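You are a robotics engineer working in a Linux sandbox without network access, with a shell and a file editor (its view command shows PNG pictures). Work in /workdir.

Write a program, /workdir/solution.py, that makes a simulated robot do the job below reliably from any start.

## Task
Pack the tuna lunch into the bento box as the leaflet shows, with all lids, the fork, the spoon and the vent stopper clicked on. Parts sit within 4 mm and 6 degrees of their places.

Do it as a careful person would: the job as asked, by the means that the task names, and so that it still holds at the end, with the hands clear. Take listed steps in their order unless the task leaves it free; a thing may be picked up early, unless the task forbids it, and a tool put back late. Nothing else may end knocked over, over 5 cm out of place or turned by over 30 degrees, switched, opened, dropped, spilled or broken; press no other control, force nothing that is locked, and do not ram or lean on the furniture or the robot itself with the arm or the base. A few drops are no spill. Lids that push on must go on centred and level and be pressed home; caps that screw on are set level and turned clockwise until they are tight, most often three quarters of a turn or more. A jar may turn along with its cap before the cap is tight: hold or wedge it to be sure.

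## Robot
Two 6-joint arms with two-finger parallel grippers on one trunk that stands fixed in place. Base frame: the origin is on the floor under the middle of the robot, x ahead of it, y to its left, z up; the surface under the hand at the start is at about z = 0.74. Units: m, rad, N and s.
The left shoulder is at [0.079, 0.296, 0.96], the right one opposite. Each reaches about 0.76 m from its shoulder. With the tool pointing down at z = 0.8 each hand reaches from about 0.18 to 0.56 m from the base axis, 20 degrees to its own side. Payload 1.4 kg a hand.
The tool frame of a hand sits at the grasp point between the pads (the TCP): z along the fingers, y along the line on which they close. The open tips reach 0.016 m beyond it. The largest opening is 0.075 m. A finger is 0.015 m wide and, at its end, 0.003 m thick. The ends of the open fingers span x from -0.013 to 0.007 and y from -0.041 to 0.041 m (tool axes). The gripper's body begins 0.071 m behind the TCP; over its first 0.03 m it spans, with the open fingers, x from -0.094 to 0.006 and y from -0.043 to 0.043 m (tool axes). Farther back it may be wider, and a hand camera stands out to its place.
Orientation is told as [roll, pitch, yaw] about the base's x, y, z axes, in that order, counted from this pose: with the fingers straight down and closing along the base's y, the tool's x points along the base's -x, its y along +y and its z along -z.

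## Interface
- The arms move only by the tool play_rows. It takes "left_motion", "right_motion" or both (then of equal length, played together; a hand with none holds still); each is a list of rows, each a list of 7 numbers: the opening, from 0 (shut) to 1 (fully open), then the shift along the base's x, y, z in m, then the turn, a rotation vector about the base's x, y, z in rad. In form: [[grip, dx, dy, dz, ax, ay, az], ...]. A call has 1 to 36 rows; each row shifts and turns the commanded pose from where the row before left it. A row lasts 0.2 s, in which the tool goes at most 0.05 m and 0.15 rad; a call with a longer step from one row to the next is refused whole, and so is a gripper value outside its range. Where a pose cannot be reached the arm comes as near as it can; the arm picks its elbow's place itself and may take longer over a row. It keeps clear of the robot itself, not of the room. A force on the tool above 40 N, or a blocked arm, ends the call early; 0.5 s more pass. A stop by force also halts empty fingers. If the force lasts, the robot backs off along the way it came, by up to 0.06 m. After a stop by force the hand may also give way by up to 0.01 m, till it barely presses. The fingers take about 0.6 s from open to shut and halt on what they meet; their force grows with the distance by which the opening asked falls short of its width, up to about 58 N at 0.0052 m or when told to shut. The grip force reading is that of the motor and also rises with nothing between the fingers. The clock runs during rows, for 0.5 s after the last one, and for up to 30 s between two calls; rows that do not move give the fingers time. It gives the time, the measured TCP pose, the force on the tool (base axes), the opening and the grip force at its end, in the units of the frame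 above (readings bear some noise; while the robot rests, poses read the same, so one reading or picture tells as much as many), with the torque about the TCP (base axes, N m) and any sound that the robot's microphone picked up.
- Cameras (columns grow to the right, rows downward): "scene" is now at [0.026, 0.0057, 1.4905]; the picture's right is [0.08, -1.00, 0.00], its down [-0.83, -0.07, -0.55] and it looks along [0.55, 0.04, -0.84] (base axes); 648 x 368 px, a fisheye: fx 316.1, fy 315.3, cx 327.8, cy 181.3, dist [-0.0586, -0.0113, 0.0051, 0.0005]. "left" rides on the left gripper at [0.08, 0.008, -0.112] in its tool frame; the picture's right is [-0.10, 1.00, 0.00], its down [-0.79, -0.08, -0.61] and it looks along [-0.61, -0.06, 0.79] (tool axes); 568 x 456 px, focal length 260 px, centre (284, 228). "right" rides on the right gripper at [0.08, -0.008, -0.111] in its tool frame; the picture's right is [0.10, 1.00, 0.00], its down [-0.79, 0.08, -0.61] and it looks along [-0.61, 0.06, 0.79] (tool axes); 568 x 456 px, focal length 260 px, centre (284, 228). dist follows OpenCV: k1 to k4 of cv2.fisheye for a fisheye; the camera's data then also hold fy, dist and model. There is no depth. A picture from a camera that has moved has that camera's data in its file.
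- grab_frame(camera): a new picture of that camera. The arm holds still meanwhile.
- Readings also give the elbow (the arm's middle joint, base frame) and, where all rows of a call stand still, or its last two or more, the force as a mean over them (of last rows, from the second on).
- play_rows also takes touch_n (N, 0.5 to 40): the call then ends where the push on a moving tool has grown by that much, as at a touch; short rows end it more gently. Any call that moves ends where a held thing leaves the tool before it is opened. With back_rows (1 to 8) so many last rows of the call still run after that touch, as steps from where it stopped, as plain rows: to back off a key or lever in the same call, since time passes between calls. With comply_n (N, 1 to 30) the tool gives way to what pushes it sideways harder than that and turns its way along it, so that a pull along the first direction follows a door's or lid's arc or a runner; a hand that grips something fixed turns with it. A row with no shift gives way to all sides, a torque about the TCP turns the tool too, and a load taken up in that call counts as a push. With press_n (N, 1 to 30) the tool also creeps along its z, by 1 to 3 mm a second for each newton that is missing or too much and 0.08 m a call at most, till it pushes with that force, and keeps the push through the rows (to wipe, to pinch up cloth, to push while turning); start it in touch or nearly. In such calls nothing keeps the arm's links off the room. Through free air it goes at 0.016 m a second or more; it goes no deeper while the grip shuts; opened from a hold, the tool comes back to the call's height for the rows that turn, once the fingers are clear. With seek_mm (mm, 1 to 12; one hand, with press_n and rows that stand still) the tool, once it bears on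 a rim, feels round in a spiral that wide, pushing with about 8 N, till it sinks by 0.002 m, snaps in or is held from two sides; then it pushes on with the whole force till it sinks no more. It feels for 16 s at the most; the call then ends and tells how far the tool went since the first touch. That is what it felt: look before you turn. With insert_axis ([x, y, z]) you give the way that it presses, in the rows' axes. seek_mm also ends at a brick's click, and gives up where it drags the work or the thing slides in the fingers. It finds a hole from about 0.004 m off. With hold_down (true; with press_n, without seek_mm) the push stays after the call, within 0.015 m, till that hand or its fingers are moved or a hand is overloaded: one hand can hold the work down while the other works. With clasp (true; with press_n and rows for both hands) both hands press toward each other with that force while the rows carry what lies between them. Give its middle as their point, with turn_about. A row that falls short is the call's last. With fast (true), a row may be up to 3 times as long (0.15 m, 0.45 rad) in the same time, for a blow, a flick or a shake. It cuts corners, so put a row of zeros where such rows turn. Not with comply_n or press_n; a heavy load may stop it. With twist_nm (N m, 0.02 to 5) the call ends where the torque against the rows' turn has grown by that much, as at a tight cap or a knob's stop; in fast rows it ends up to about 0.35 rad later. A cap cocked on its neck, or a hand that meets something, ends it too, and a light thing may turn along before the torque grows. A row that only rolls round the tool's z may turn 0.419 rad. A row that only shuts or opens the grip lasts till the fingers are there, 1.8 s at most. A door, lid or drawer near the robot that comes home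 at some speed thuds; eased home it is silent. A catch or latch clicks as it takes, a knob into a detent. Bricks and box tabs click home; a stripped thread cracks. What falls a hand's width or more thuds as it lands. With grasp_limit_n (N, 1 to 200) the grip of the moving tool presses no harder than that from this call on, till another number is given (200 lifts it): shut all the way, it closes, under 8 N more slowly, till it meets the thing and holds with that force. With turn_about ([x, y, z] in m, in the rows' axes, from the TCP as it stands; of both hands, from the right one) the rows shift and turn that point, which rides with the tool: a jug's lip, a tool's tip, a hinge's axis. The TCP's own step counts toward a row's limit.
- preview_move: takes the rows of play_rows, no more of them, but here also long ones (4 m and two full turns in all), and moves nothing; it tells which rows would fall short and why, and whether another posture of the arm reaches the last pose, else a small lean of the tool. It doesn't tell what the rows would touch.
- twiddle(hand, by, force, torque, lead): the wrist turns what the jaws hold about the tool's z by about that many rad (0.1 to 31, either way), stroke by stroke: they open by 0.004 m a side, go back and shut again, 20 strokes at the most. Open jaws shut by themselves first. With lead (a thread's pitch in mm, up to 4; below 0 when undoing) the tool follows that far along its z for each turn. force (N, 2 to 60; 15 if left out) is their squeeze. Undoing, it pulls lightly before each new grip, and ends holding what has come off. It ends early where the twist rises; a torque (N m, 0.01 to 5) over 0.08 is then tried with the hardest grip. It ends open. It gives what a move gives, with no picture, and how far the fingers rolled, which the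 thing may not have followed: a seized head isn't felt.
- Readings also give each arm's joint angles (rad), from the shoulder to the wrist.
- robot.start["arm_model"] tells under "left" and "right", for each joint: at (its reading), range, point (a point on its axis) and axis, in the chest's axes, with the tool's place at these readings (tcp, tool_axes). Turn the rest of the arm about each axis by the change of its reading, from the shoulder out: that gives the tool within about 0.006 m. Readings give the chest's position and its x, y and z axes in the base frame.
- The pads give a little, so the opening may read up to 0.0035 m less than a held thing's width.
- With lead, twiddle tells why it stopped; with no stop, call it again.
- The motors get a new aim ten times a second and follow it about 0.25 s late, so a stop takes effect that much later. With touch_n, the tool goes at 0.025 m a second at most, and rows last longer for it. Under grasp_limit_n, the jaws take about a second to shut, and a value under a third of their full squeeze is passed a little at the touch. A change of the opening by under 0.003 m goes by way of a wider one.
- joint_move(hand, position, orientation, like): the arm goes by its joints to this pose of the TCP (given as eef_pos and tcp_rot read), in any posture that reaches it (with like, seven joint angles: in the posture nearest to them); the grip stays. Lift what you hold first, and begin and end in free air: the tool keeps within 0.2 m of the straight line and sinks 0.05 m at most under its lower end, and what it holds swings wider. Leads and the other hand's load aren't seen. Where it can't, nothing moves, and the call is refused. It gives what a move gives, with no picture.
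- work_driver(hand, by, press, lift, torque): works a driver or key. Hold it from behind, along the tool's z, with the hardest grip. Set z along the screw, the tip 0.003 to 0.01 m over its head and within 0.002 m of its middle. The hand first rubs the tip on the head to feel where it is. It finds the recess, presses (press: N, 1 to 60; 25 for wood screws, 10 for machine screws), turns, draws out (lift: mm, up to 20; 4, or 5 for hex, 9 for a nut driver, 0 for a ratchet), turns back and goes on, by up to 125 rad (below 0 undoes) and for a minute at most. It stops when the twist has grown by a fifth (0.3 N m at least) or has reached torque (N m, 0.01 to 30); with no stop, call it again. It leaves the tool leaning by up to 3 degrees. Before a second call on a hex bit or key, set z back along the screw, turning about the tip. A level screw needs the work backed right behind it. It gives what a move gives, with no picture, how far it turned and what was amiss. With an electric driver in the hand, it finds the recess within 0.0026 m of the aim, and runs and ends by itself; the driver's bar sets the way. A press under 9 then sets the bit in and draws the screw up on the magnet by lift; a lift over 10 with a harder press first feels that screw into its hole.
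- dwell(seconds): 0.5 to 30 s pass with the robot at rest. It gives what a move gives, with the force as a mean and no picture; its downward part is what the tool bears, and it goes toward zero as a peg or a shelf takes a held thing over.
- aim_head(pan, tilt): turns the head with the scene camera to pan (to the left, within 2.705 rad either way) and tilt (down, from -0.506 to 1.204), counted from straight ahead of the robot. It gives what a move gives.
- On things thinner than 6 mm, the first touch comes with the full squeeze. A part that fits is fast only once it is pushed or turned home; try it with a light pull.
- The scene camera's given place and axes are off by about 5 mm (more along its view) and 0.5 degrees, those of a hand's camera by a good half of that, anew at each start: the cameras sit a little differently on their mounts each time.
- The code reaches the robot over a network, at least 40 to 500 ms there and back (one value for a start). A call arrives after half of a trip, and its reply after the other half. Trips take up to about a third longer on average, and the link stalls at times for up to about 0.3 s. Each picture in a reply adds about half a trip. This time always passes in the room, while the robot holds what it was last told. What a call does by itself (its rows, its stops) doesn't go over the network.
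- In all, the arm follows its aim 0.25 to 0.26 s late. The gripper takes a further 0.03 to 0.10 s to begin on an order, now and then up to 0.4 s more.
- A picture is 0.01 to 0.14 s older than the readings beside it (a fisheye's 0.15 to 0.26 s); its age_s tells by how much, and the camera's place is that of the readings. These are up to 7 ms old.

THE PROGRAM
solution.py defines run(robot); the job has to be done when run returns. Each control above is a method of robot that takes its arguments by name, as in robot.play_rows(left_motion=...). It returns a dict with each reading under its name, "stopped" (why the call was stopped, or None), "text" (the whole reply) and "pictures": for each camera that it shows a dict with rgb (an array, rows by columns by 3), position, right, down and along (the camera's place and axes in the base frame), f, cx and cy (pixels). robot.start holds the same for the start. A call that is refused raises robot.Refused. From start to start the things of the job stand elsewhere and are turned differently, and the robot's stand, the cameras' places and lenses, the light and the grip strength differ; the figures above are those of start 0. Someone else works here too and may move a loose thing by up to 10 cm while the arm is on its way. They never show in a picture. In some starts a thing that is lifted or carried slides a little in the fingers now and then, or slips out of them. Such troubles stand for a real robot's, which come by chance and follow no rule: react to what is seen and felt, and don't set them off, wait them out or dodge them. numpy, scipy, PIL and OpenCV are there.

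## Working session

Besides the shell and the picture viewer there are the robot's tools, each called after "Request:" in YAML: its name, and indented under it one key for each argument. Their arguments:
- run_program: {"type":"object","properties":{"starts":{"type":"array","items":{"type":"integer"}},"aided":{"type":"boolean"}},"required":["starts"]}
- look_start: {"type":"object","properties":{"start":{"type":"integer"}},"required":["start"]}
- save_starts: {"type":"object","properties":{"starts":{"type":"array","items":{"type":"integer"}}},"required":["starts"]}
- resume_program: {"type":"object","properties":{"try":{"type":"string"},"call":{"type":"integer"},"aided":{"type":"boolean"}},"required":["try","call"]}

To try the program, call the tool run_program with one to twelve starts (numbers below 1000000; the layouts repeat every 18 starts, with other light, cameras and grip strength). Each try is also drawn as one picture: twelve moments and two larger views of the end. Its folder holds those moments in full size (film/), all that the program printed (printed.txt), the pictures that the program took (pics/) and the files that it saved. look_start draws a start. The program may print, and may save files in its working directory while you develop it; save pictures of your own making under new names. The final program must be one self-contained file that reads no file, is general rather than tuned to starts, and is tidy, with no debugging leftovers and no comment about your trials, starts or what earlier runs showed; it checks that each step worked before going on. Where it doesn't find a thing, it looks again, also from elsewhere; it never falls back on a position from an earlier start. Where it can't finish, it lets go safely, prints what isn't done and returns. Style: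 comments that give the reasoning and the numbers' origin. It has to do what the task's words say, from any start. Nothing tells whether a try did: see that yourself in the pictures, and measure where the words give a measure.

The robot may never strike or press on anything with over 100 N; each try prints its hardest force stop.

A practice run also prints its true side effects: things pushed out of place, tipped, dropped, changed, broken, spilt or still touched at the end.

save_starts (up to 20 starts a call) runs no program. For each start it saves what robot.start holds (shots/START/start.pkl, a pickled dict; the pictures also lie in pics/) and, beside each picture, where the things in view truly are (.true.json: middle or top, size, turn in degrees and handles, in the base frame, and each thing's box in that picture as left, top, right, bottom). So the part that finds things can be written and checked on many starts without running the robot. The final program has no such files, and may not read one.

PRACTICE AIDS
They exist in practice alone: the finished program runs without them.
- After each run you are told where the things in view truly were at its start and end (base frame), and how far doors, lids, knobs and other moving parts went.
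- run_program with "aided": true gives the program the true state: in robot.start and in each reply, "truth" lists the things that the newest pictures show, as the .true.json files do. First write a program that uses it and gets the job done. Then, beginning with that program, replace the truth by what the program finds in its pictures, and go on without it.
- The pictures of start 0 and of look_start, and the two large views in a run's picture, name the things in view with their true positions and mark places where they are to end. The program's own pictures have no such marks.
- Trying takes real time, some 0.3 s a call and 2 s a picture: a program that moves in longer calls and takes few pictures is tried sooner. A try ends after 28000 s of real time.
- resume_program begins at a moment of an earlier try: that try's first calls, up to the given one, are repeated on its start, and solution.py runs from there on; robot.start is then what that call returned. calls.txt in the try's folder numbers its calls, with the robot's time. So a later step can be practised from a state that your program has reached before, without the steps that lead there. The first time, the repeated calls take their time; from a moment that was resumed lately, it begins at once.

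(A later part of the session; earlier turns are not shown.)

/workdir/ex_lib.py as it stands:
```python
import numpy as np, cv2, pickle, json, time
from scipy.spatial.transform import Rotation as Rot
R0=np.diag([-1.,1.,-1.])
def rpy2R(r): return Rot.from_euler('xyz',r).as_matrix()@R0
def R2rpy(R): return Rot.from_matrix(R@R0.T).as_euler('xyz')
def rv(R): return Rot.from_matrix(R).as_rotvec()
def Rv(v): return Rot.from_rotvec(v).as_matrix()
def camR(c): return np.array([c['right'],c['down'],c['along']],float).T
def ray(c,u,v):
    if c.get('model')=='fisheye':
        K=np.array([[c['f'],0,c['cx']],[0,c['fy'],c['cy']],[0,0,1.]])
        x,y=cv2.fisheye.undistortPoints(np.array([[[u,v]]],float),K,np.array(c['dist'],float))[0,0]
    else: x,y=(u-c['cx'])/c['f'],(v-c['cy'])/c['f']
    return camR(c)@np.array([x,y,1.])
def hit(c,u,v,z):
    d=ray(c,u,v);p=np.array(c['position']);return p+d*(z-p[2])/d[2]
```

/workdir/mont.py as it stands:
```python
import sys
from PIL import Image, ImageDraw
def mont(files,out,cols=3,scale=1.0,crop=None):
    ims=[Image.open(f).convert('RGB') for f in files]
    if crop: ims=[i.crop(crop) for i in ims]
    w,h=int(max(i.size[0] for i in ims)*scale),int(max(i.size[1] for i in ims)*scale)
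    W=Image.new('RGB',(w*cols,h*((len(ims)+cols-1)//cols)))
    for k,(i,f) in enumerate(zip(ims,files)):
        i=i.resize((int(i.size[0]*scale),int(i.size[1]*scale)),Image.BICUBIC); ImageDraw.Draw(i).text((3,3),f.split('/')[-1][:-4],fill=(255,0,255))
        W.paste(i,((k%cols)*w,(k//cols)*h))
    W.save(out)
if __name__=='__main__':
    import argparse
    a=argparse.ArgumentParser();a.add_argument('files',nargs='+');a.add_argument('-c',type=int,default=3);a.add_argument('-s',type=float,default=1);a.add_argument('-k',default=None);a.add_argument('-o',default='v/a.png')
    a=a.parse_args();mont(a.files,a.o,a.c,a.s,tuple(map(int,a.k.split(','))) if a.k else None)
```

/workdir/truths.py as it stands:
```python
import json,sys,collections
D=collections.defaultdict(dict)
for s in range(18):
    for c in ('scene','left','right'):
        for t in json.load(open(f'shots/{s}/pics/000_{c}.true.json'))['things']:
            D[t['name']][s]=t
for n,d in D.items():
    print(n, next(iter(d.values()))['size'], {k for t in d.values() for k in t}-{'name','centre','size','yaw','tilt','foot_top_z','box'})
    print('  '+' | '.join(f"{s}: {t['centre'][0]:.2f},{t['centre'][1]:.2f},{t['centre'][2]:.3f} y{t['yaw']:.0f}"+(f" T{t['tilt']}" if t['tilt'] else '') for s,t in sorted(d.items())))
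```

View /workdir/v/a.png

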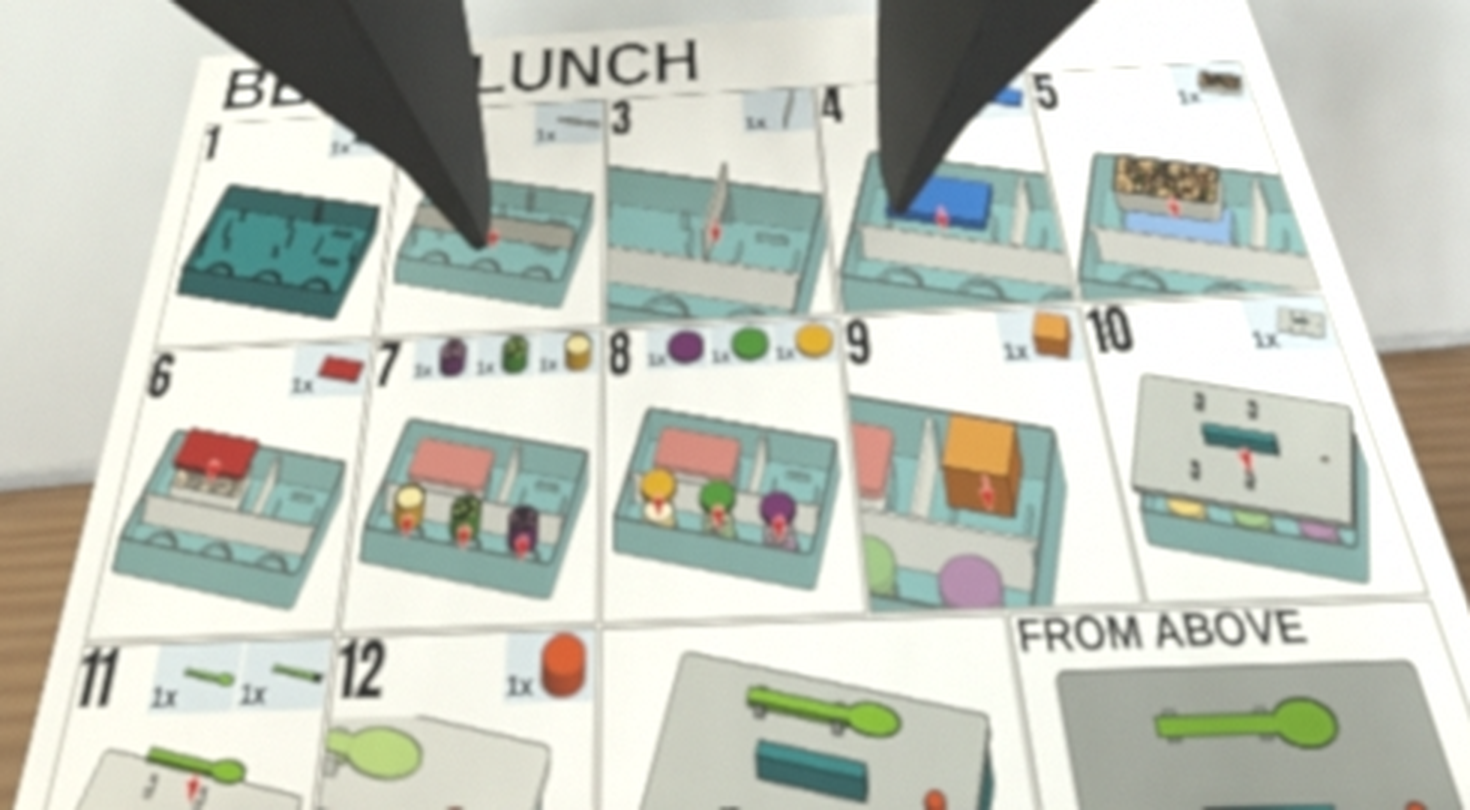

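View /workdir/v/b.png

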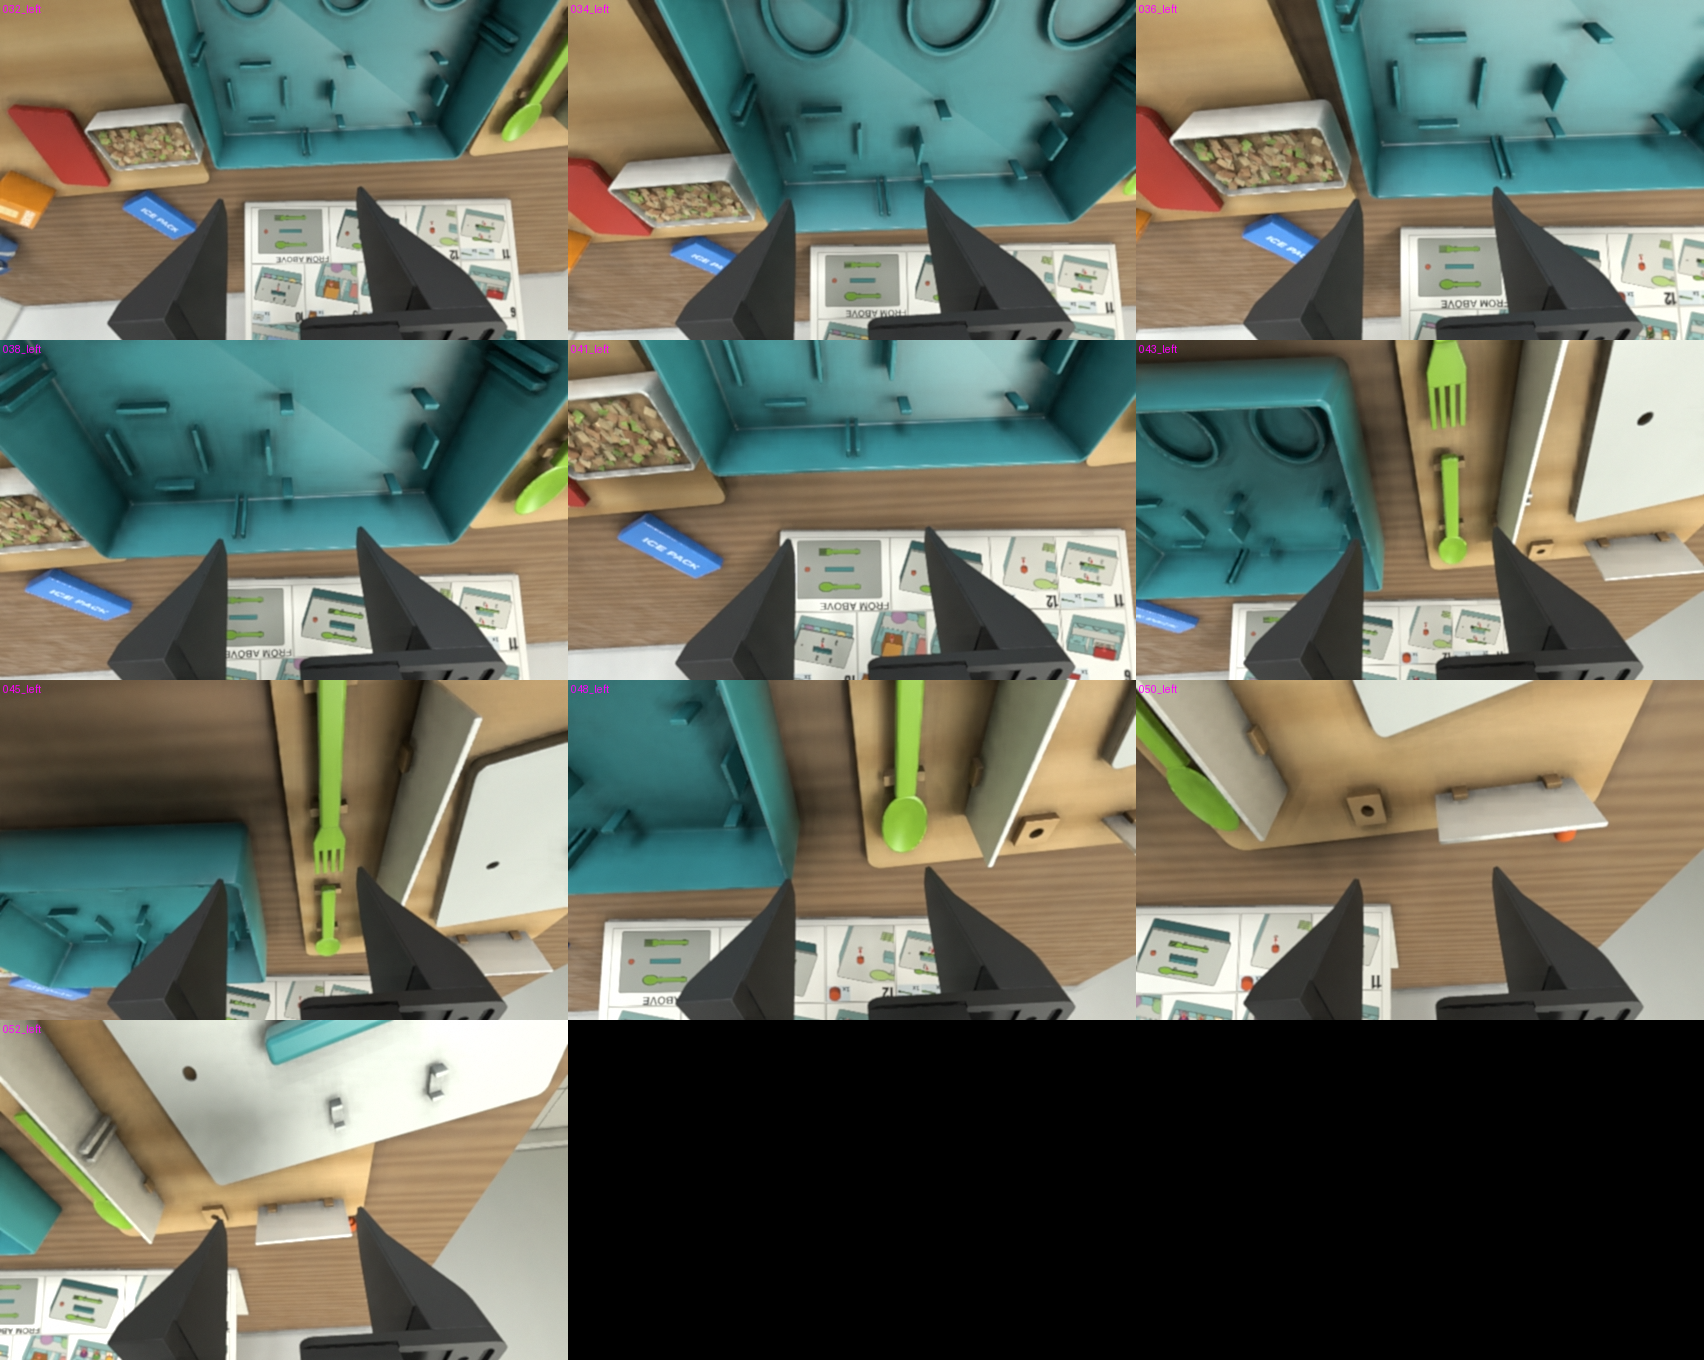

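```bash
cd /workdir; df -h . | tail -1
cat > ex_kin.py <<'E'
class Kin:
    def __init__(s,start,h):
        m=start['arm_model'][h];k=[0,1,3,4,5,6]
        s.at=np.array(m['at'])[k];s.lo,s.hi=np.array(m['range'])[k].T
        s.pt=np.array(m['point'])[k]+np.array(start['chest position']);s.ax=np.array(m['axis'])[k];s.ax/=np.linalg.norm(s.ax,axis=1)[:,None]
        s.p=np.array(m['tcp'])+np.array(start['chest position']);u,_,v=np.linalg.svd(np.array(m['tool_axes']).T);s.R=u@v
    def fk(s,q,jac=False):
        R=np.eye(3);t=np.zeros(3);A=[];P=[]
        for i in range(6):
            A.append(R@s.ax[i]);P.append(R@s.pt[i]+t)
            r=cv2.Rodrigues(s.ax[i]*(q[i]-s.at[i]))[0]
            t=t+R@(s.pt[i]-r@s.pt[i]);R=R@r
        p=R@s.p+t;R=R@s.R
        if not jac: return p,R
        A=np.array(A);P=np.array(P)
        return p,R,np.vstack([np.cross(A,p-P).T,A.T]),P
    def ik(s,p,R,q=None):
        if q is None:
            az=np.arctan2(p[1]-s.pt[0][1],p[0]-s.pt[0][0]);yaw=R2rpy(R)[2]
            q=np.array([az*s.ax[0][2],0.5,1.5,1.1,1.57,np.clip((az-yaw)*s.ax[0][2],-2,2)])
        q=np.array(q,float)
        for _ in range(60):
            a,b,J,_=s.fk(q,True);e=np.r_[p-a,0.3*cv2.Rodrigues(R@b.T)[0].ravel()];J[3:]*=0.3
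            if np.linalg.norm(e)<1e-5: return q
            d=np.linalg.solve(J.T@J+1e-5*np.eye(6),J.T@e);q=np.clip(q+d*min(1,0.4/np.abs(d).max()),s.lo,s.hi)
        return None
def joints(r,h): return np.array(r[h+'_joint angles'])[[0,1,3,4,5,6]]
E
cat ex_lib.py ex_kin.py > exk.py; python3 -c "
from exk import *
s=pickle.load(open('shots/3/start.pkl','rb'));s0=pickle.load(open('shots/0/start.pkl','rb'))
for h in ('left','right'):
    K=Kin(s,h);K0=Kin(s0,h)
    print(K.fk(K0.at)[0]-K0.p, rv(K.fk(K0.at)[1]@K0.R.T))
    q=np.array([0,0,np.pi/2,np.pi/2,np.pi/2,0]);p,R,J,P=K.fk(q,True);print(p.round(4),R.round(3),P.round(4),J[3:].T.round(3),sep='\n')
K=Kin(s,'left')
for z in (0.76,0.8,0.9,1.0):
  for pitch in (0.3,0,-0.2,-0.4,-0.6,-0.8):
    ok=[x for x in np.arange(0.1,0.9,0.01) if K.ik(np.array([x,0.3,z]),rpy2R([0,pitch,0])) is not None]
    print(z,pitch,round(min(ok),2),round(max(ok),2),end=' | ')
  print()
"

```

```text
/dev/vda        252G  1.4G   80G   2% /
[-2.11902451e-05  3.25762413e-05 -3.15596586e-04] [-1.48850268e-04  7.05182194e-05 -2.22221768e-05]
[0.2809 0.3    1.0435]
[[-1. -0. -0.]
 [-0.  1. -0.]
 [ 0. -0. -1.]]
[[0.0599 0.3    0.9189]
 [0.0799 0.3    0.9598]
 [0.0799 0.3    1.2238]
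 [0.3249 0.3    1.2838]
 [0.3644 0.3    1.2098]
 [0.3249 0.3    1.1745]]
[[ 0.  0. -1.]
 [-0.  1.  0.]
 [-0.  1. -0.]
 [-0.  1.  0.]
 [ 1.  0. -0.]
 [ 0.  0.  1.]]
[-9.28802332e-05  1.12581921e-04 -3.57153176e-04] [ 4.05138530e-05  1.56971272e-04 -1.22020433e-05]
[ 0.2808 -0.3     1.0435]
[[-1. -0. -0.]
 [-0.  1. -0.]
 [ 0. -0. -1.]]
[[ 0.0599 -0.3     0.9189]
 [ 0.0799 -0.3     0.9598]
 [ 0.0799 -0.2999  1.2238]
 [ 0.3249 -0.2999  1.2838]
 [ 0.3644 -0.3     1.2098]
 [ 0.3249 -0.3     1.1745]]
[[ 0.  0.  1.]
 [-0.  1.  0.]
 [-0.  1.  0.]
 [-0.  1.  0.]
 [-1. -0.  0.]
 [-0. -0. -1.]]
0.76 0.3 0.1 0.47 | 0.76 0 0.12 0.55 | 0.76 -0.2 0.16 0.59 | 0.76 -0.4 0.21 0.64 | 0.76 -0.6 0.27 0.69 | 0.76 -0.8 0.31 0.73 | 
0.8 0.3 0.1 0.46 | 0.8 0 0.1 0.54 | 0.8 -0.2 0.1 0.59 | 0.8 -0.4 0.17 0.64 | 0.8 -0.6 0.24 0.69 | 0.8 -0.8 0.3 0.73 | 
0.9 0.3 0.1 0.41 | 0.9 0 0.1 0.51 | 0.9 -0.2 0.1 0.56 | 0.9 -0.4 0.1 0.61 | 0.9 -0.6 0.12 0.66 | 0.9 -0.8 0.18 0.71 | Traceback (most recent call last):
  File "<string>", line 12, in <module>
    print(z,pitch,round(min(ok),2),round(max(ok),2),end=' | ')
                        ~~~^^^^
ValueError: min() iterable argument is empty
```

```bash
cd /workdir; cat > ex_mot.py <<'E'
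LOG=[]
class Rec:
    def __init__(s,r): s.r=r;s.start=r.start;s.Refused=r.Refused;LOG.append(('start',{},r.start))
    def __getattr__(s,n):
        f=getattr(s.r,n)
        def g(**k):
            r=f(**k);LOG.append((n,k,r));return r
        return g
class Arm:
    def __init__(s,robot,h):
        s.r=robot;s.h=h;s.last=robot.start;s.K=Kin(robot.start,h)
        s.p=np.array(robot.start[h+'_eef_pos']);s.R=rpy2R(robot.start[h+'_tcp_rot']);s.g=1.
    def meas(s): return np.array(s.last[s.h+'_eef_pos']),rpy2R(s.last[s.h+'_tcp_rot'])
    def move(s,p=None,rpy=None,R=None,g=None,step=0.04,hold=2,quiet=True,**kw):
        p=s.p if p is None else np.array(p,float)
        if rpy is not None: R=rpy2R(rpy)
        R=s.R if R is None else R
        if g is not None: s.g=g
        if s.K.ik(p,R) is None: print('unreachable',p,R2rpy(R)); return None
        d=p-s.p;w=rv(R@s.R.T)
        n=int(max(1,np.ceil(np.linalg.norm(d)/step),np.ceil(np.linalg.norm(w)/0.14)))
        rows=[[s.g,*(d/n),*(w/n)]]*n+[[s.g,0,0,0,0,0,0]]*hold
        rows=[[float(x) for x in r] for r in rows]
        for i in range(0,len(rows),36):
            s.last=s.r.play_rows(**{s.h+'_motion':rows[i:i+36]},**kw)
        s.p,s.R=p,R;s.last['cmd']=(s.h,p,R)
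        mp,mR=s.meas();L=s.last
        bad=np.linalg.norm(mp-p)>0.016 or np.linalg.norm(rv(mR@R.T))>0.06 or L['stopped']
        if bad or not quiet: print(s.h,'t',L['time_s'],'cmd',p.round(4),'err',((mp-p)*1000).round(1),np.degrees(rv(mR@R.T)).round(1),'F',L[s.h+'_contact_force'],'gap',L[s.h+'_finger_gap'],L['stopped'])
        if bad: print([l for l in L['text'].split('\n') if not l.startswith(('left_','right_','chest','head','time'))]); s.p,s.R=mp,mR
        return s.last
def snap(robot,cam,tag=''):
    r=robot.grab_frame(camera=cam);r['tag']=tag;return r
def save(): pickle.dump(LOG,open('log.pkl','wb'))
E
cat > ex2.py <<'E'
def run(robot):
    import os,platform
    t0=time.time();print(os.cpu_count(),platform.node(),os.getcwd(),t0)
    robot=Rec(robot)
    L=Arm(robot,'left');R=Arm(robot,'right')
    T={t['name']:t for t in robot.start['truth']};b=np.array(T['bento box']['centre'])
    R.move([0.25,-0.45,0.98],[0,0,-0.5])
    L.move([0.3,0.25,0.98],[0,0,0])
    p0=np.array([b[0]-0.02,b[1]+0.05,0.86]);L.move(p0,[0,0,-0.5])
    for ax in range(3):
        for k in [1,2,3,4,5,6,8,10,9,8,7,6,5,4,2,0]:
            L.move(p0+np.eye(3)[ax]*k*0.001,hold=0,quiet=False)
    rng=np.random.default_rng(0)
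    for A,O,park in ((L,R,None),(R,L,None)):
        n=0
        while n<28:
            az=np.arctan2(b[1]-A.K.pt[0][1],b[0]-0.06)
            yaw=az+rng.uniform(-1.8,1.8);pitch=rng.uniform(-0.5,0.25);roll=rng.uniform(-0.2,0.2)
            Rr=rpy2R([roll,pitch,yaw]);h=rng.uniform(0.1,0.25)
            d=Rr@np.array([-0.3,0,0.95]);aim=np.array([b[0]+rng.uniform(-.03,.03),b[1]+rng.uniform(-.03,.03),0.76])
            cam=aim-d*(h+0.1)/-d[2];p=cam-Rr@np.array([0.08,0,-0.112])
            if p[2]<0.84 or p[0]>0.56 or p[0]<0.26 or A.K.ik(p,Rr) is None: continue
            if any(A.K.ik(A.p+(p-A.p)*f,Rv(f*rv(Rr@A.R.T))@A.R) is None for f in (0.25,.5,.75)): continue
            A.move(p,R=Rr);snap(robot,A.h,'box');n+=1
        if A is L: L.move([0.3,0.3,0.97],[0,0,0]);L.move([0.25,0.45,0.98],[0,0,0.5]);R.move([0.35,-0.1,0.95],[0,0,0.5])
    R.move([0.3,-0.3,0.97],[0,0,0])
    print(time.time()-t0)
    save()
E
cat ex_lib.py ex_kin.py ex_mot.py ex2.py > solution.py
```

```text
(no output)
```

Request:
run_program:
  starts: [3,13,15]
  aided: true

```text
start 3: the program ran to its end; ended at 208 s after 167 calls; force stops 0; side effects: none; picture: runs/004_start3/film.png
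truly, at the start (base frame, m): bento box middle [0.431, 0.053, 0.771], turned -94.0 degrees; long divider middle [0.4, 0.294, 0.776], turned 2.0 degrees; short divider middle [0.537, 0.442, 0.776], turned -88.0 degrees; ice pack middle [0.641, -0.219, 0.748], turned 23.0 degrees; tuna salad tub middle [0.488, -0.152, 0.766], turned -91.0 degrees; cracker pack middle [0.555, -0.365, 0.772], turned -54.0 degrees; mayonnaise pot middle [0.304, -0.258, 0.77], turned -55.0 degrees; celery pot middle [0.363, -0.439, 0.76], turned -58.0 degrees; onion pot middle [0.464, -0.435, 0.76], turned 3.0 degrees; salad tub lid middle [0.5, -0.264, 0.755], turned -13.0 degrees; mayonnaise pot lid middle [0.251, 0.03, 0.745], turned 53.0 degrees; celery pot lid middle [0.299, -0.349, 0.755], turned -2.0 degrees; onion pot lid middle [0.306, -0.129, 0.755], turned -156.0 degrees; bento lid middle [0.378, 0.473, 0.767], turned -77.0 degrees; lunch fork middle [0.326, 0.243, 0.762], turned 2.0 degrees; lunch spoon middle [0.476, 0.248, 0.762], turned 2.0 degrees
truly, at the end (base frame, m): bento box middle [0.431, 0.053, 0.771], turned -94.0 degrees; long divider middle [0.4, 0.294, 0.776], turned 2.0 degrees; short divider middle [0.537, 0.442, 0.776], turned -88.0 degrees; ice pack middle [0.641, -0.219, 0.748], turned 23.0 degrees; tuna salad tub middle [0.488, -0.152, 0.766], turned -91.0 degrees; cracker pack middle [0.555, -0.365, 0.772], turned -54.0 degrees; mayonnaise pot middle [0.304, -0.258, 0.77], turned -55.0 degrees; celery pot middle [0.363, -0.439, 0.76], turned -58.0 degrees; onion pot middle [0.464, -0.435, 0.76], turned 3.0 degrees; salad tub lid middle [0.5, -0.264, 0.755], turned -13.0 degrees; mayonnaise pot lid middle [0.251, 0.03, 0.745], turned 53.0 degrees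; celery pot lid middle [0.299, -0.349, 0.755], turned -2.0 degrees; onion pot lid middle [0.306, -0.129, 0.755], turned -156.0 degrees; bento lid middle [0.378, 0.473, 0.767], turned -77.0 degrees; lunch fork middle [0.326, 0.243, 0.762], turned 2.0 degrees; lunch spoon middle [0.476, 0.248, 0.762], turned 2.0 degrees
.5, -0.7] gap 0.075 None
left t 27.1 cmd [0.411 0.111 0.86 ] err [-2.4  0.3 -2.3] [0.2 0.6 0.2] F [1.9, -1.7, -0.5] gap 0.075 None
left t 27.9 cmd [0.411 0.11  0.86 ] err [-2.4  0.9 -2.6] [0.1 0.5 0.2] F [-0.1, -0.1, 0.2] gap 0.075 None
left t 28.6 cmd [0.411 0.109 0.86 ] err [-2.7  1.2 -2.4] [0.1 0.5 0.1] F [-1.5, 1.0, -0.4] gap 0.075 None
left t 29.4 cmd [0.411 0.108 0.86 ] err [-1.   0.9 -0.9] [-0.   0.2  0.1] F [-5.0, 3.2, 0.1] gap 0.075 None
left t 30.3 cmd [0.411 0.107 0.86 ] err [0.7 1.7 0.3] [-0.2 -0.1  0.2] F [4.7, -3.1, -0.1] gap 0.075 None
left t 31.1 cmd [0.411 0.105 0.86 ] err [-0.1  1.3 -0.1] [-0.2 -0.   0.2] F [-8.2, 5.1, -1.1] gap 0.075 None
left t 31.9 cmd [0.411 0.103 0.86 ] err [1.4 0.8 1.5] [-0.4 -0.4 -0. ] F [-2.3, 1.7, -0.2] gap 0.075 None
left t 32.7 cmd [0.411 0.103 0.861] err [1.2 0.7 0.7] [-0.4 -0.4 -0. ] F [-3.1, 2.1, -1.5] gap 0.075 None
left t 33.5 cmd [0.411 0.103 0.862] err [1.1 1.  0.2] [-0.4 -0.4 -0. ] F [-2.2, 1.1, -0.6] gap 0.075 None
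left t 34.3 cmd [0.411 0.103 0.863] err [0.7 0.7 0.2] [-0.2 -0.2  0.1] F [-9.7, 6.7, -1.6] gap 0.075 None
left t 35.0 cmd [0.411 0.103 0.864] err [ 0.9  1.1 -0.3] [-0.2 -0.2  0.1] F [-1.4, 2.2, -0.2] gap 0.075 None
left t 35.8 cmd [0.411 0.103 0.865] err [ 0.2  0.8 -0.9] [-0.2 -0.1  0.1] F [-0.4, 0.5, -0.6] gap 0.075 None
left t 36.6 cmd [0.411 0.103 0.866] err [0.7 0.3 0. ] [-0.2 -0.1  0.1] F [-2.2, 2.0, 0.0] gap 0.075 None
left t 37.4 cmd [0.411 0.103 0.868] err [ 0.1  0.9 -1.4] [-0.1  0.1  0.1] F [-0.5, 0.8, -0.9] gap 0.075 None
left t 38.2 cmd [0.411 0.103 0.87 ] err [ 0.8  0.5 -0.9] [-0.2 -0.   0.1] F [-1.0, 2.0, -0.2] gap 0.075 None
left t 39.0 cmd [0.411 0.103 0.869] err [ 0.9 -0.  -0.1] [-0.2 -0.1  0.1] F [1.5, 0.0, 0.9] gap 0.075 None
left t 39.8 cmd [0.411 0.103 0.868] err [ 0.8 -0.   1. ] [-0.2 -0.1  0.1] F [1.1, 0.8, -1.0] gap 0.075 None
left t 40.6 cmd [0.411 0.103 0.867] err [0.  0.1 1.1] [-0.1  0.1  0.1] F [-3.5, 3.5, -0.1] gap 0.075 None
left t 41.4 cmd [0.411 0.103 0.866] err [ 0.5 -0.2  2. ] [-0.2 -0.1  0.1] F [-1.0, -0.1, 0.3] gap 0.075 None
left t 42.1 cmd [0.411 0.103 0.865] err [0.1 0.5 1.4] [-0.2 -0.   0.1] F [1.9, -0.4, 0.7] gap 0.075 None
left t 42.9 cmd [0.411 0.103 0.864] err [0.2 0.2 2.2] [-0.2 -0.   0.1] F [1.0, 0.4, 0.1] gap 0.075 None
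left t 43.7 cmd [0.411 0.103 0.862] err [0.4 0.4 2.7] [-0.2 -0.1  0.2] F [-0.5, -0.6, -0.2] gap 0.075 None
left t 44.5 cmd [0.411 0.103 0.86 ] err [0.4 0.3 3.9] [-0.2 -0.2  0.2] F [0.5, -0.1, 0.5] gap 0.075 None
254.9882481098175

start 13: the program ran to its end; ended at 224 s after 167 calls; force stops 0; side effects: none; picture: runs/004_start13/film.png
truly, at the start (base frame, m): bento box middle [0.376, 0.007, 0.771], turned -90.0 degrees; long divider middle [0.34, 0.236, 0.776], turned 0.0 degrees; short divider middle [0.48, 0.381, 0.776], turned -90.0 degrees; ice pack middle [0.499, -0.283, 0.758], turned -127.0 degrees; tuna salad tub middle [0.395, -0.24, 0.766], turned -90.0 degrees; cracker pack middle [0.547, -0.431, 0.768], turned -169.0 degrees; mayonnaise pot middle [0.511, -0.14, 0.76], turned 114.0 degrees; celery pot middle [0.313, -0.22, 0.77], turned -46.0 degrees; onion pot middle [0.225, -0.307, 0.77], turned 72.0 degrees; salad tub lid middle [0.278, -0.5, 0.75], turned 91.0 degrees; mayonnaise pot lid middle [0.196, -0.417, 0.755], turned -57.0 degrees; celery pot lid middle [0.229, -0.089, 0.745], turned -170.0 degrees; onion pot lid middle [0.392, -0.348, 0.755], turned -166.0 degrees; bento lid middle [0.309, 0.355, 0.767], turned 0.0 degrees; lunch fork middle [0.265, 0.187, 0.762], turned 0.0 degrees; lunch spoon middle [0.415, 0.188, 0.762], turned 0.0 degrees
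truly, at the end (base frame, m): bento box middle [0.364, -0.029, 0.771], turned -90.0 degrees; long divider middle [0.34, 0.236, 0.776], turned 0.0 degrees; short divider middle [0.48, 0.381, 0.776], turned -90.0 degrees; ice pack middle [0.499, -0.283, 0.758], turned -127.0 degrees; tuna salad tub middle [0.395, -0.24, 0.766], turned -90.0 degrees; cracker pack middle [0.547, -0.431, 0.768], turned -169.0 degrees; mayonnaise pot middle [0.511, -0.14, 0.76], turned 114.0 degrees; celery pot middle [0.313, -0.22, 0.77], turned -46.0 degrees; onion pot middle [0.225, -0.307, 0.77], turned 72.0 degrees; salad tub lid middle [0.278, -0.5, 0.75], turned 91.0 degrees; mayonnaise pot lid middle [0.196, -0.417, 0.755], turned -57.0 degrees; celery pot lid middle [0.229, -0.089, 0.745], turned -170.0 degrees; onion pot lid middle [0.392, -0.348, 0.755], turned -166.0 degrees; bento lid middle [0.309, 0.355, 0.767], turned 0.0 degrees; lunch fork middle [0.265, 0.187, 0.762], turned 0.0 degrees; lunch spoon middle [0.415, 0.188, 0.762], turned 0.0 degrees
ne
left t 28.1 cmd [0.356 0.065 0.86 ] err [-3.4 -0.1 -2.3] [ 0.3  0.6 -0.2] F [-7.0, 5.2, -1.2] gap 0.075 None
left t 29.0 cmd [0.356 0.064 0.86 ] err [-2.5  1.  -1.9] [ 0.2  0.5 -0.2] F [-1.5, 0.7, -0.6] gap 0.075 None
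left t 29.8 cmd [0.356 0.063 0.86 ] err [-1.2 -0.6 -0.3] [-0.1  0.  -0.2] F [3.8, -1.5, 0.7] gap 0.075 None
left t 30.6 cmd [0.356 0.062 0.86 ] err [-0.5  0.4  0.2] [-0.1 -0.1 -0.1] F [-1.8, 1.6, 0.2] gap 0.075 None
left t 31.5 cmd [0.356 0.061 0.86 ] err [-0.5  1.4  0.2] [-0.1 -0.1 -0.1] F [-2.1, 1.1, -1.0] gap 0.075 None
left t 32.3 cmd [0.356 0.059 0.86 ] err [0.1 1.3 0.2] [-0.2 -0.1 -0.1] F [-1.4, 2.6, -1.0] gap 0.075 None
left t 33.1 cmd [0.356 0.057 0.86 ] err [0.2 0.7 0.5] [-0.2 -0.2 -0.2] F [-2.0, 1.2, 0.6] gap 0.075 None
left t 33.9 cmd [0.356 0.057 0.861] err [ 0.5 -0.4  0.9] [-0.4 -0.2 -0.1] F [3.0, -0.7, 0.9] gap 0.075 None
left t 34.8 cmd [0.356 0.057 0.862] err [0.4 0.  0. ] [-0.2 -0.2 -0.1] F [-1.4, 1.8, -1.2] gap 0.075 None
left t 35.6 cmd [0.356 0.057 0.863] err [-0.2  0.7 -0.4] [-0.2 -0.1 -0.1] F [-2.7, 2.3, -0.3] gap 0.075 None
left t 36.4 cmd [0.356 0.057 0.864] err [1.2 0.2 0.4] [-0.2 -0.2  0.1] F [4.6, -4.1, 0.5] gap 0.075 None
left t 37.2 cmd [0.356 0.057 0.865] err [ 0.   0.  -0.9] [-0.2 -0.1 -0.1] F [-0.3, 1.0, -0.4] gap 0.075 None
left t 38.1 cmd [0.356 0.057 0.866] err [-0.4  0.3 -1.7] [-0.2 -0.  -0. ] F [-0.6, 0.2, -0.5] gap 0.075 None
left t 38.9 cmd [0.356 0.057 0.868] err [-0.4  0.  -2.3] [-0.1  0.1 -0. ] F [-2.4, 2.8, -1.2] gap 0.075 None
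left t 39.7 cmd [0.356 0.057 0.87 ] err [-1.1  0.2 -3.1] [ 0.1  0.2 -0.1] F [0.6, 0.1, -0.8] gap 0.075 None
left t 40.5 cmd [0.356 0.057 0.869] err [-0.4  0.4 -2.4] [-0.   0.2 -0.1] F [-3.0, 2.2, -0.7] gap 0.075 None
left t 41.4 cmd [0.356 0.057 0.868] err [-0.5  0.2 -0.9] [-0.   0.2 -0.1] F [4.4, -2.9, 0.4] gap 0.075 None
left t 42.2 cmd [0.356 0.057 0.867] err [-0.5  0.3 -0.2] [-0.   0.2 -0.1] F [1.6, 0.5, 0.9] gap 0.075 None
left t 43.0 cmd [0.356 0.057 0.866] err [-0.6  0.2  0.4] [-0.   0.2 -0.1] F [1.3, 0.0, 0.7] gap 0.075 None
left t 43.9 cmd [0.356 0.057 0.865] err [-0.7 -0.1  0.3] [-0.1  0.1 -0.1] F [1.1, -0.1, 1.2] gap 0.075 None
left t 44.7 cmd [0.356 0.057 0.864] err [-0.5  0.1  0.8] [-0.1  0.1 -0.1] F [1.1, -0.9, 0.0] gap 0.075 None
left t 45.5 cmd [0.356 0.057 0.862] err [-0.2 -0.2  2.1] [-0.2 -0.1 -0.1] F [1.1, 0.4, 0.2] gap 0.075 None
left t 46.3 cmd [0.356 0.057 0.86 ] err [ 0.2 -0.6  3.3] [-0.2 -0.2 -0.1] F [0.3, -0.4, 1.0] gap 0.075 None
271.8462541103363

start 15: the program ran to its end; ended at 259 s after 167 calls; force stops 0; side effects: none; picture: runs/004_start15/film.png
truly, at the start (base frame, m): bento box middle [0.382, 0.043, 0.771], turned 90.0 degrees; long divider middle [0.353, 0.287, 0.776], turned 2.0 degrees; short divider middle [0.489, 0.436, 0.776], turned -88.0 degrees; ice pack middle [0.522, -0.272, 0.758], turned -169.0 degrees; tuna salad tub middle [0.355, -0.171, 0.766], turned 102.0 degrees; cracker pack middle [0.302, -0.428, 0.768], turned -161.0 degrees; mayonnaise pot middle [0.573, -0.353, 0.76], turned 40.0 degrees; celery pot middle [0.31, -0.274, 0.77], turned 109.0 degrees; onion pot middle [0.221, -0.032, 0.76], turned -56.0 degrees; salad tub lid middle [0.395, -0.33, 0.755], turned -90.0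 degrees; mayonnaise pot lid middle [0.196, -0.392, 0.754], turned 14.0 degrees; celery pot lid middle [0.418, -0.475, 0.745], turned 154.0 degrees; onion pot lid middle [0.198, -0.271, 0.755], turned 141.0 degrees; bento lid middle [0.319, 0.405, 0.767], turned 2.0 degrees; lunch fork middle [0.279, 0.235, 0.762], turned 2.0 degrees; lunch spoon middle [0.429, 0.24, 0.762], turned 2.0 degrees
truly, at the end (base frame, m): bento box middle [0.382, 0.043, 0.771], turned 90.0 degrees; long divider middle [0.353, 0.287, 0.776], turned 2.0 degrees; short divider middle [0.489, 0.436, 0.776], turned -88.0 degrees; ice pack middle [0.522, -0.272, 0.758], turned -169.0 degrees; tuna salad tub middle [0.355, -0.171, 0.766], turned 102.0 degrees; cracker pack middle [0.302, -0.428, 0.768], turned -161.0 degrees; mayonnaise pot middle [0.573, -0.353, 0.76], turned 40.0 degrees; celery pot middle [0.31, -0.274, 0.77], turned 109.0 degrees; onion pot middle [0.221, -0.032, 0.76], turned -56.0 degrees; salad tub lid middle [0.395, -0.33, 0.755], turned -90.0 degrees; mayonnaise pot lid middle [0.196, -0.392, 0.754], turned 14.0 degrees; celery pot lid middle [0.418, -0.475, 0.745], turned 154.0 degrees; onion pot lid middle [0.198, -0.271, 0.755], turned 141.0 degrees; bento lid middle [0.319, 0.405, 0.767], turned 2.0 degrees; lunch fork middle [0.279, 0.235, 0.762], turned 2.0 degrees; lunch spoon middle [0.429, 0.24, 0.762], turned 2.0 degrees
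1 0.86 ] err [-1.7  0.4 -1.2] [0.1 0.4 0.1] F [0.0, -0.4, -0.4] gap 0.0752 None
left t 35.0 cmd [0.362 0.1   0.86 ] err [-1.6  0.3 -1. ] [ 0.1  0.3 -0.1] F [-1.7, 1.4, -0.5] gap 0.0752 None
left t 36.1 cmd [0.362 0.099 0.86 ] err [-1.9  0.8 -0.9] [ 0.   0.2 -0.1] F [-0.3, 0.8, -1.4] gap 0.0752 None
left t 37.1 cmd [0.362 0.098 0.86 ] err [-0.2  0.4  0.4] [-0.2 -0.  -0.1] F [-1.7, 1.7, -0.9] gap 0.0752 None
left t 38.2 cmd [0.362 0.097 0.86 ] err [-0.3  0.6  0.6] [-0.2 -0.1 -0.1] F [-3.3, 1.5, 0.2] gap 0.0752 None
left t 39.2 cmd [0.362 0.095 0.86 ] err [-0.2  0.1  1.4] [-0.3 -0.3 -0.2] F [-2.8, 2.1, -0.2] gap 0.0752 None
left t 40.3 cmd [0.362 0.093 0.86 ] err [0.7 0.1 1.2] [-0.4 -0.3 -0.1] F [-2.6, 2.1, -0.2] gap 0.0752 None
left t 41.3 cmd [0.362 0.093 0.861] err [0.8 0.2 0.3] [-0.4 -0.3 -0.1] F [-1.5, 2.6, -0.2] gap 0.0752 None
left t 42.3 cmd [0.362 0.093 0.862] err [ 0.4  0.6 -0.4] [-0.4 -0.2 -0.1] F [-1.5, 1.5, -0.8] gap 0.0752 None
left t 43.4 cmd [0.362 0.093 0.863] err [-0.3  0.8 -1.4] [-0.3 -0.  -0.1] F [-6.9, 6.1, -1.5] gap 0.0752 None
left t 44.4 cmd [0.362 0.093 0.864] err [ 1.1  1.7 -0.7] [-0.3 -0.1  0.1] F [4.6, -3.1, -1.1] gap 0.0752 None
left t 45.5 cmd [0.362 0.093 0.865] err [ 0.2  0.6 -1.6] [-0.2  0.1 -0.1] F [-0.6, 1.4, -1.4] gap 0.0752 None
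left t 46.5 cmd [0.362 0.093 0.866] err [-0.2  1.5 -1.5] [-0.1  0.1 -0.1] F [-2.4, 1.0, -2.5] gap 0.0752 None
left t 47.7 cmd [0.362 0.093 0.868] err [-0.7  1.1 -3. ] [ 0.   0.3 -0.1] F [-4.9, 3.5, -2.1] gap 0.0752 None
left t 48.7 cmd [0.362 0.093 0.87 ] err [-0.7  1.7 -4. ] [ 0.   0.3 -0.1] F [0.6, -1.1, -1.0] gap 0.0752 None
left t 49.7 cmd [0.362 0.093 0.869] err [-0.3  1.  -2.1] [ 0.   0.3 -0.1] F [-0.4, 1.6, -0.3] gap 0.0752 None
left t 50.8 cmd [0.362 0.093 0.868] err [ 0.   1.4 -1.1] [-0.   0.2 -0.1] F [0.0, 0.0, -0.4] gap 0.0752 None
left t 51.8 cmd [0.362 0.093 0.867] err [-0.1  1.1 -0.1] [-0.   0.2 -0.1] F [-1.4, 1.0, -0.1] gap 0.0752 None
left t 52.8 cmd [0.362 0.093 0.866] err [-0.4  0.6  1. ] [-0.   0.2 -0.1] F [3.1, -1.5, 1.0] gap 0.0752 None
left t 53.9 cmd [0.362 0.093 0.865] err [0.  0.7 1.8] [-0.   0.2 -0.1] F [-0.6, 0.3, 0.0] gap 0.0752 None
left t 54.9 cmd [0.362 0.093 0.864] err [ 0.6 -0.1  2.3] [-0.3 -0.  -0.1] F [2.3, -1.8, 1.3] gap 0.0752 None
left t 55.9 cmd [0.362 0.093 0.862] err [1.5 0.2 2.9] [-0.3 -0.1  0.1] F [1.9, -1.9, 3.7] gap 0.0752 None
left t 57.0 cmd [0.362 0.093 0.86 ] err [ 1.4 -1.   3.6] [-0.4 -0.2 -0.1] F [4.4, -1.2, 1.1] gap 0.0752 None
299.91251039505005
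```

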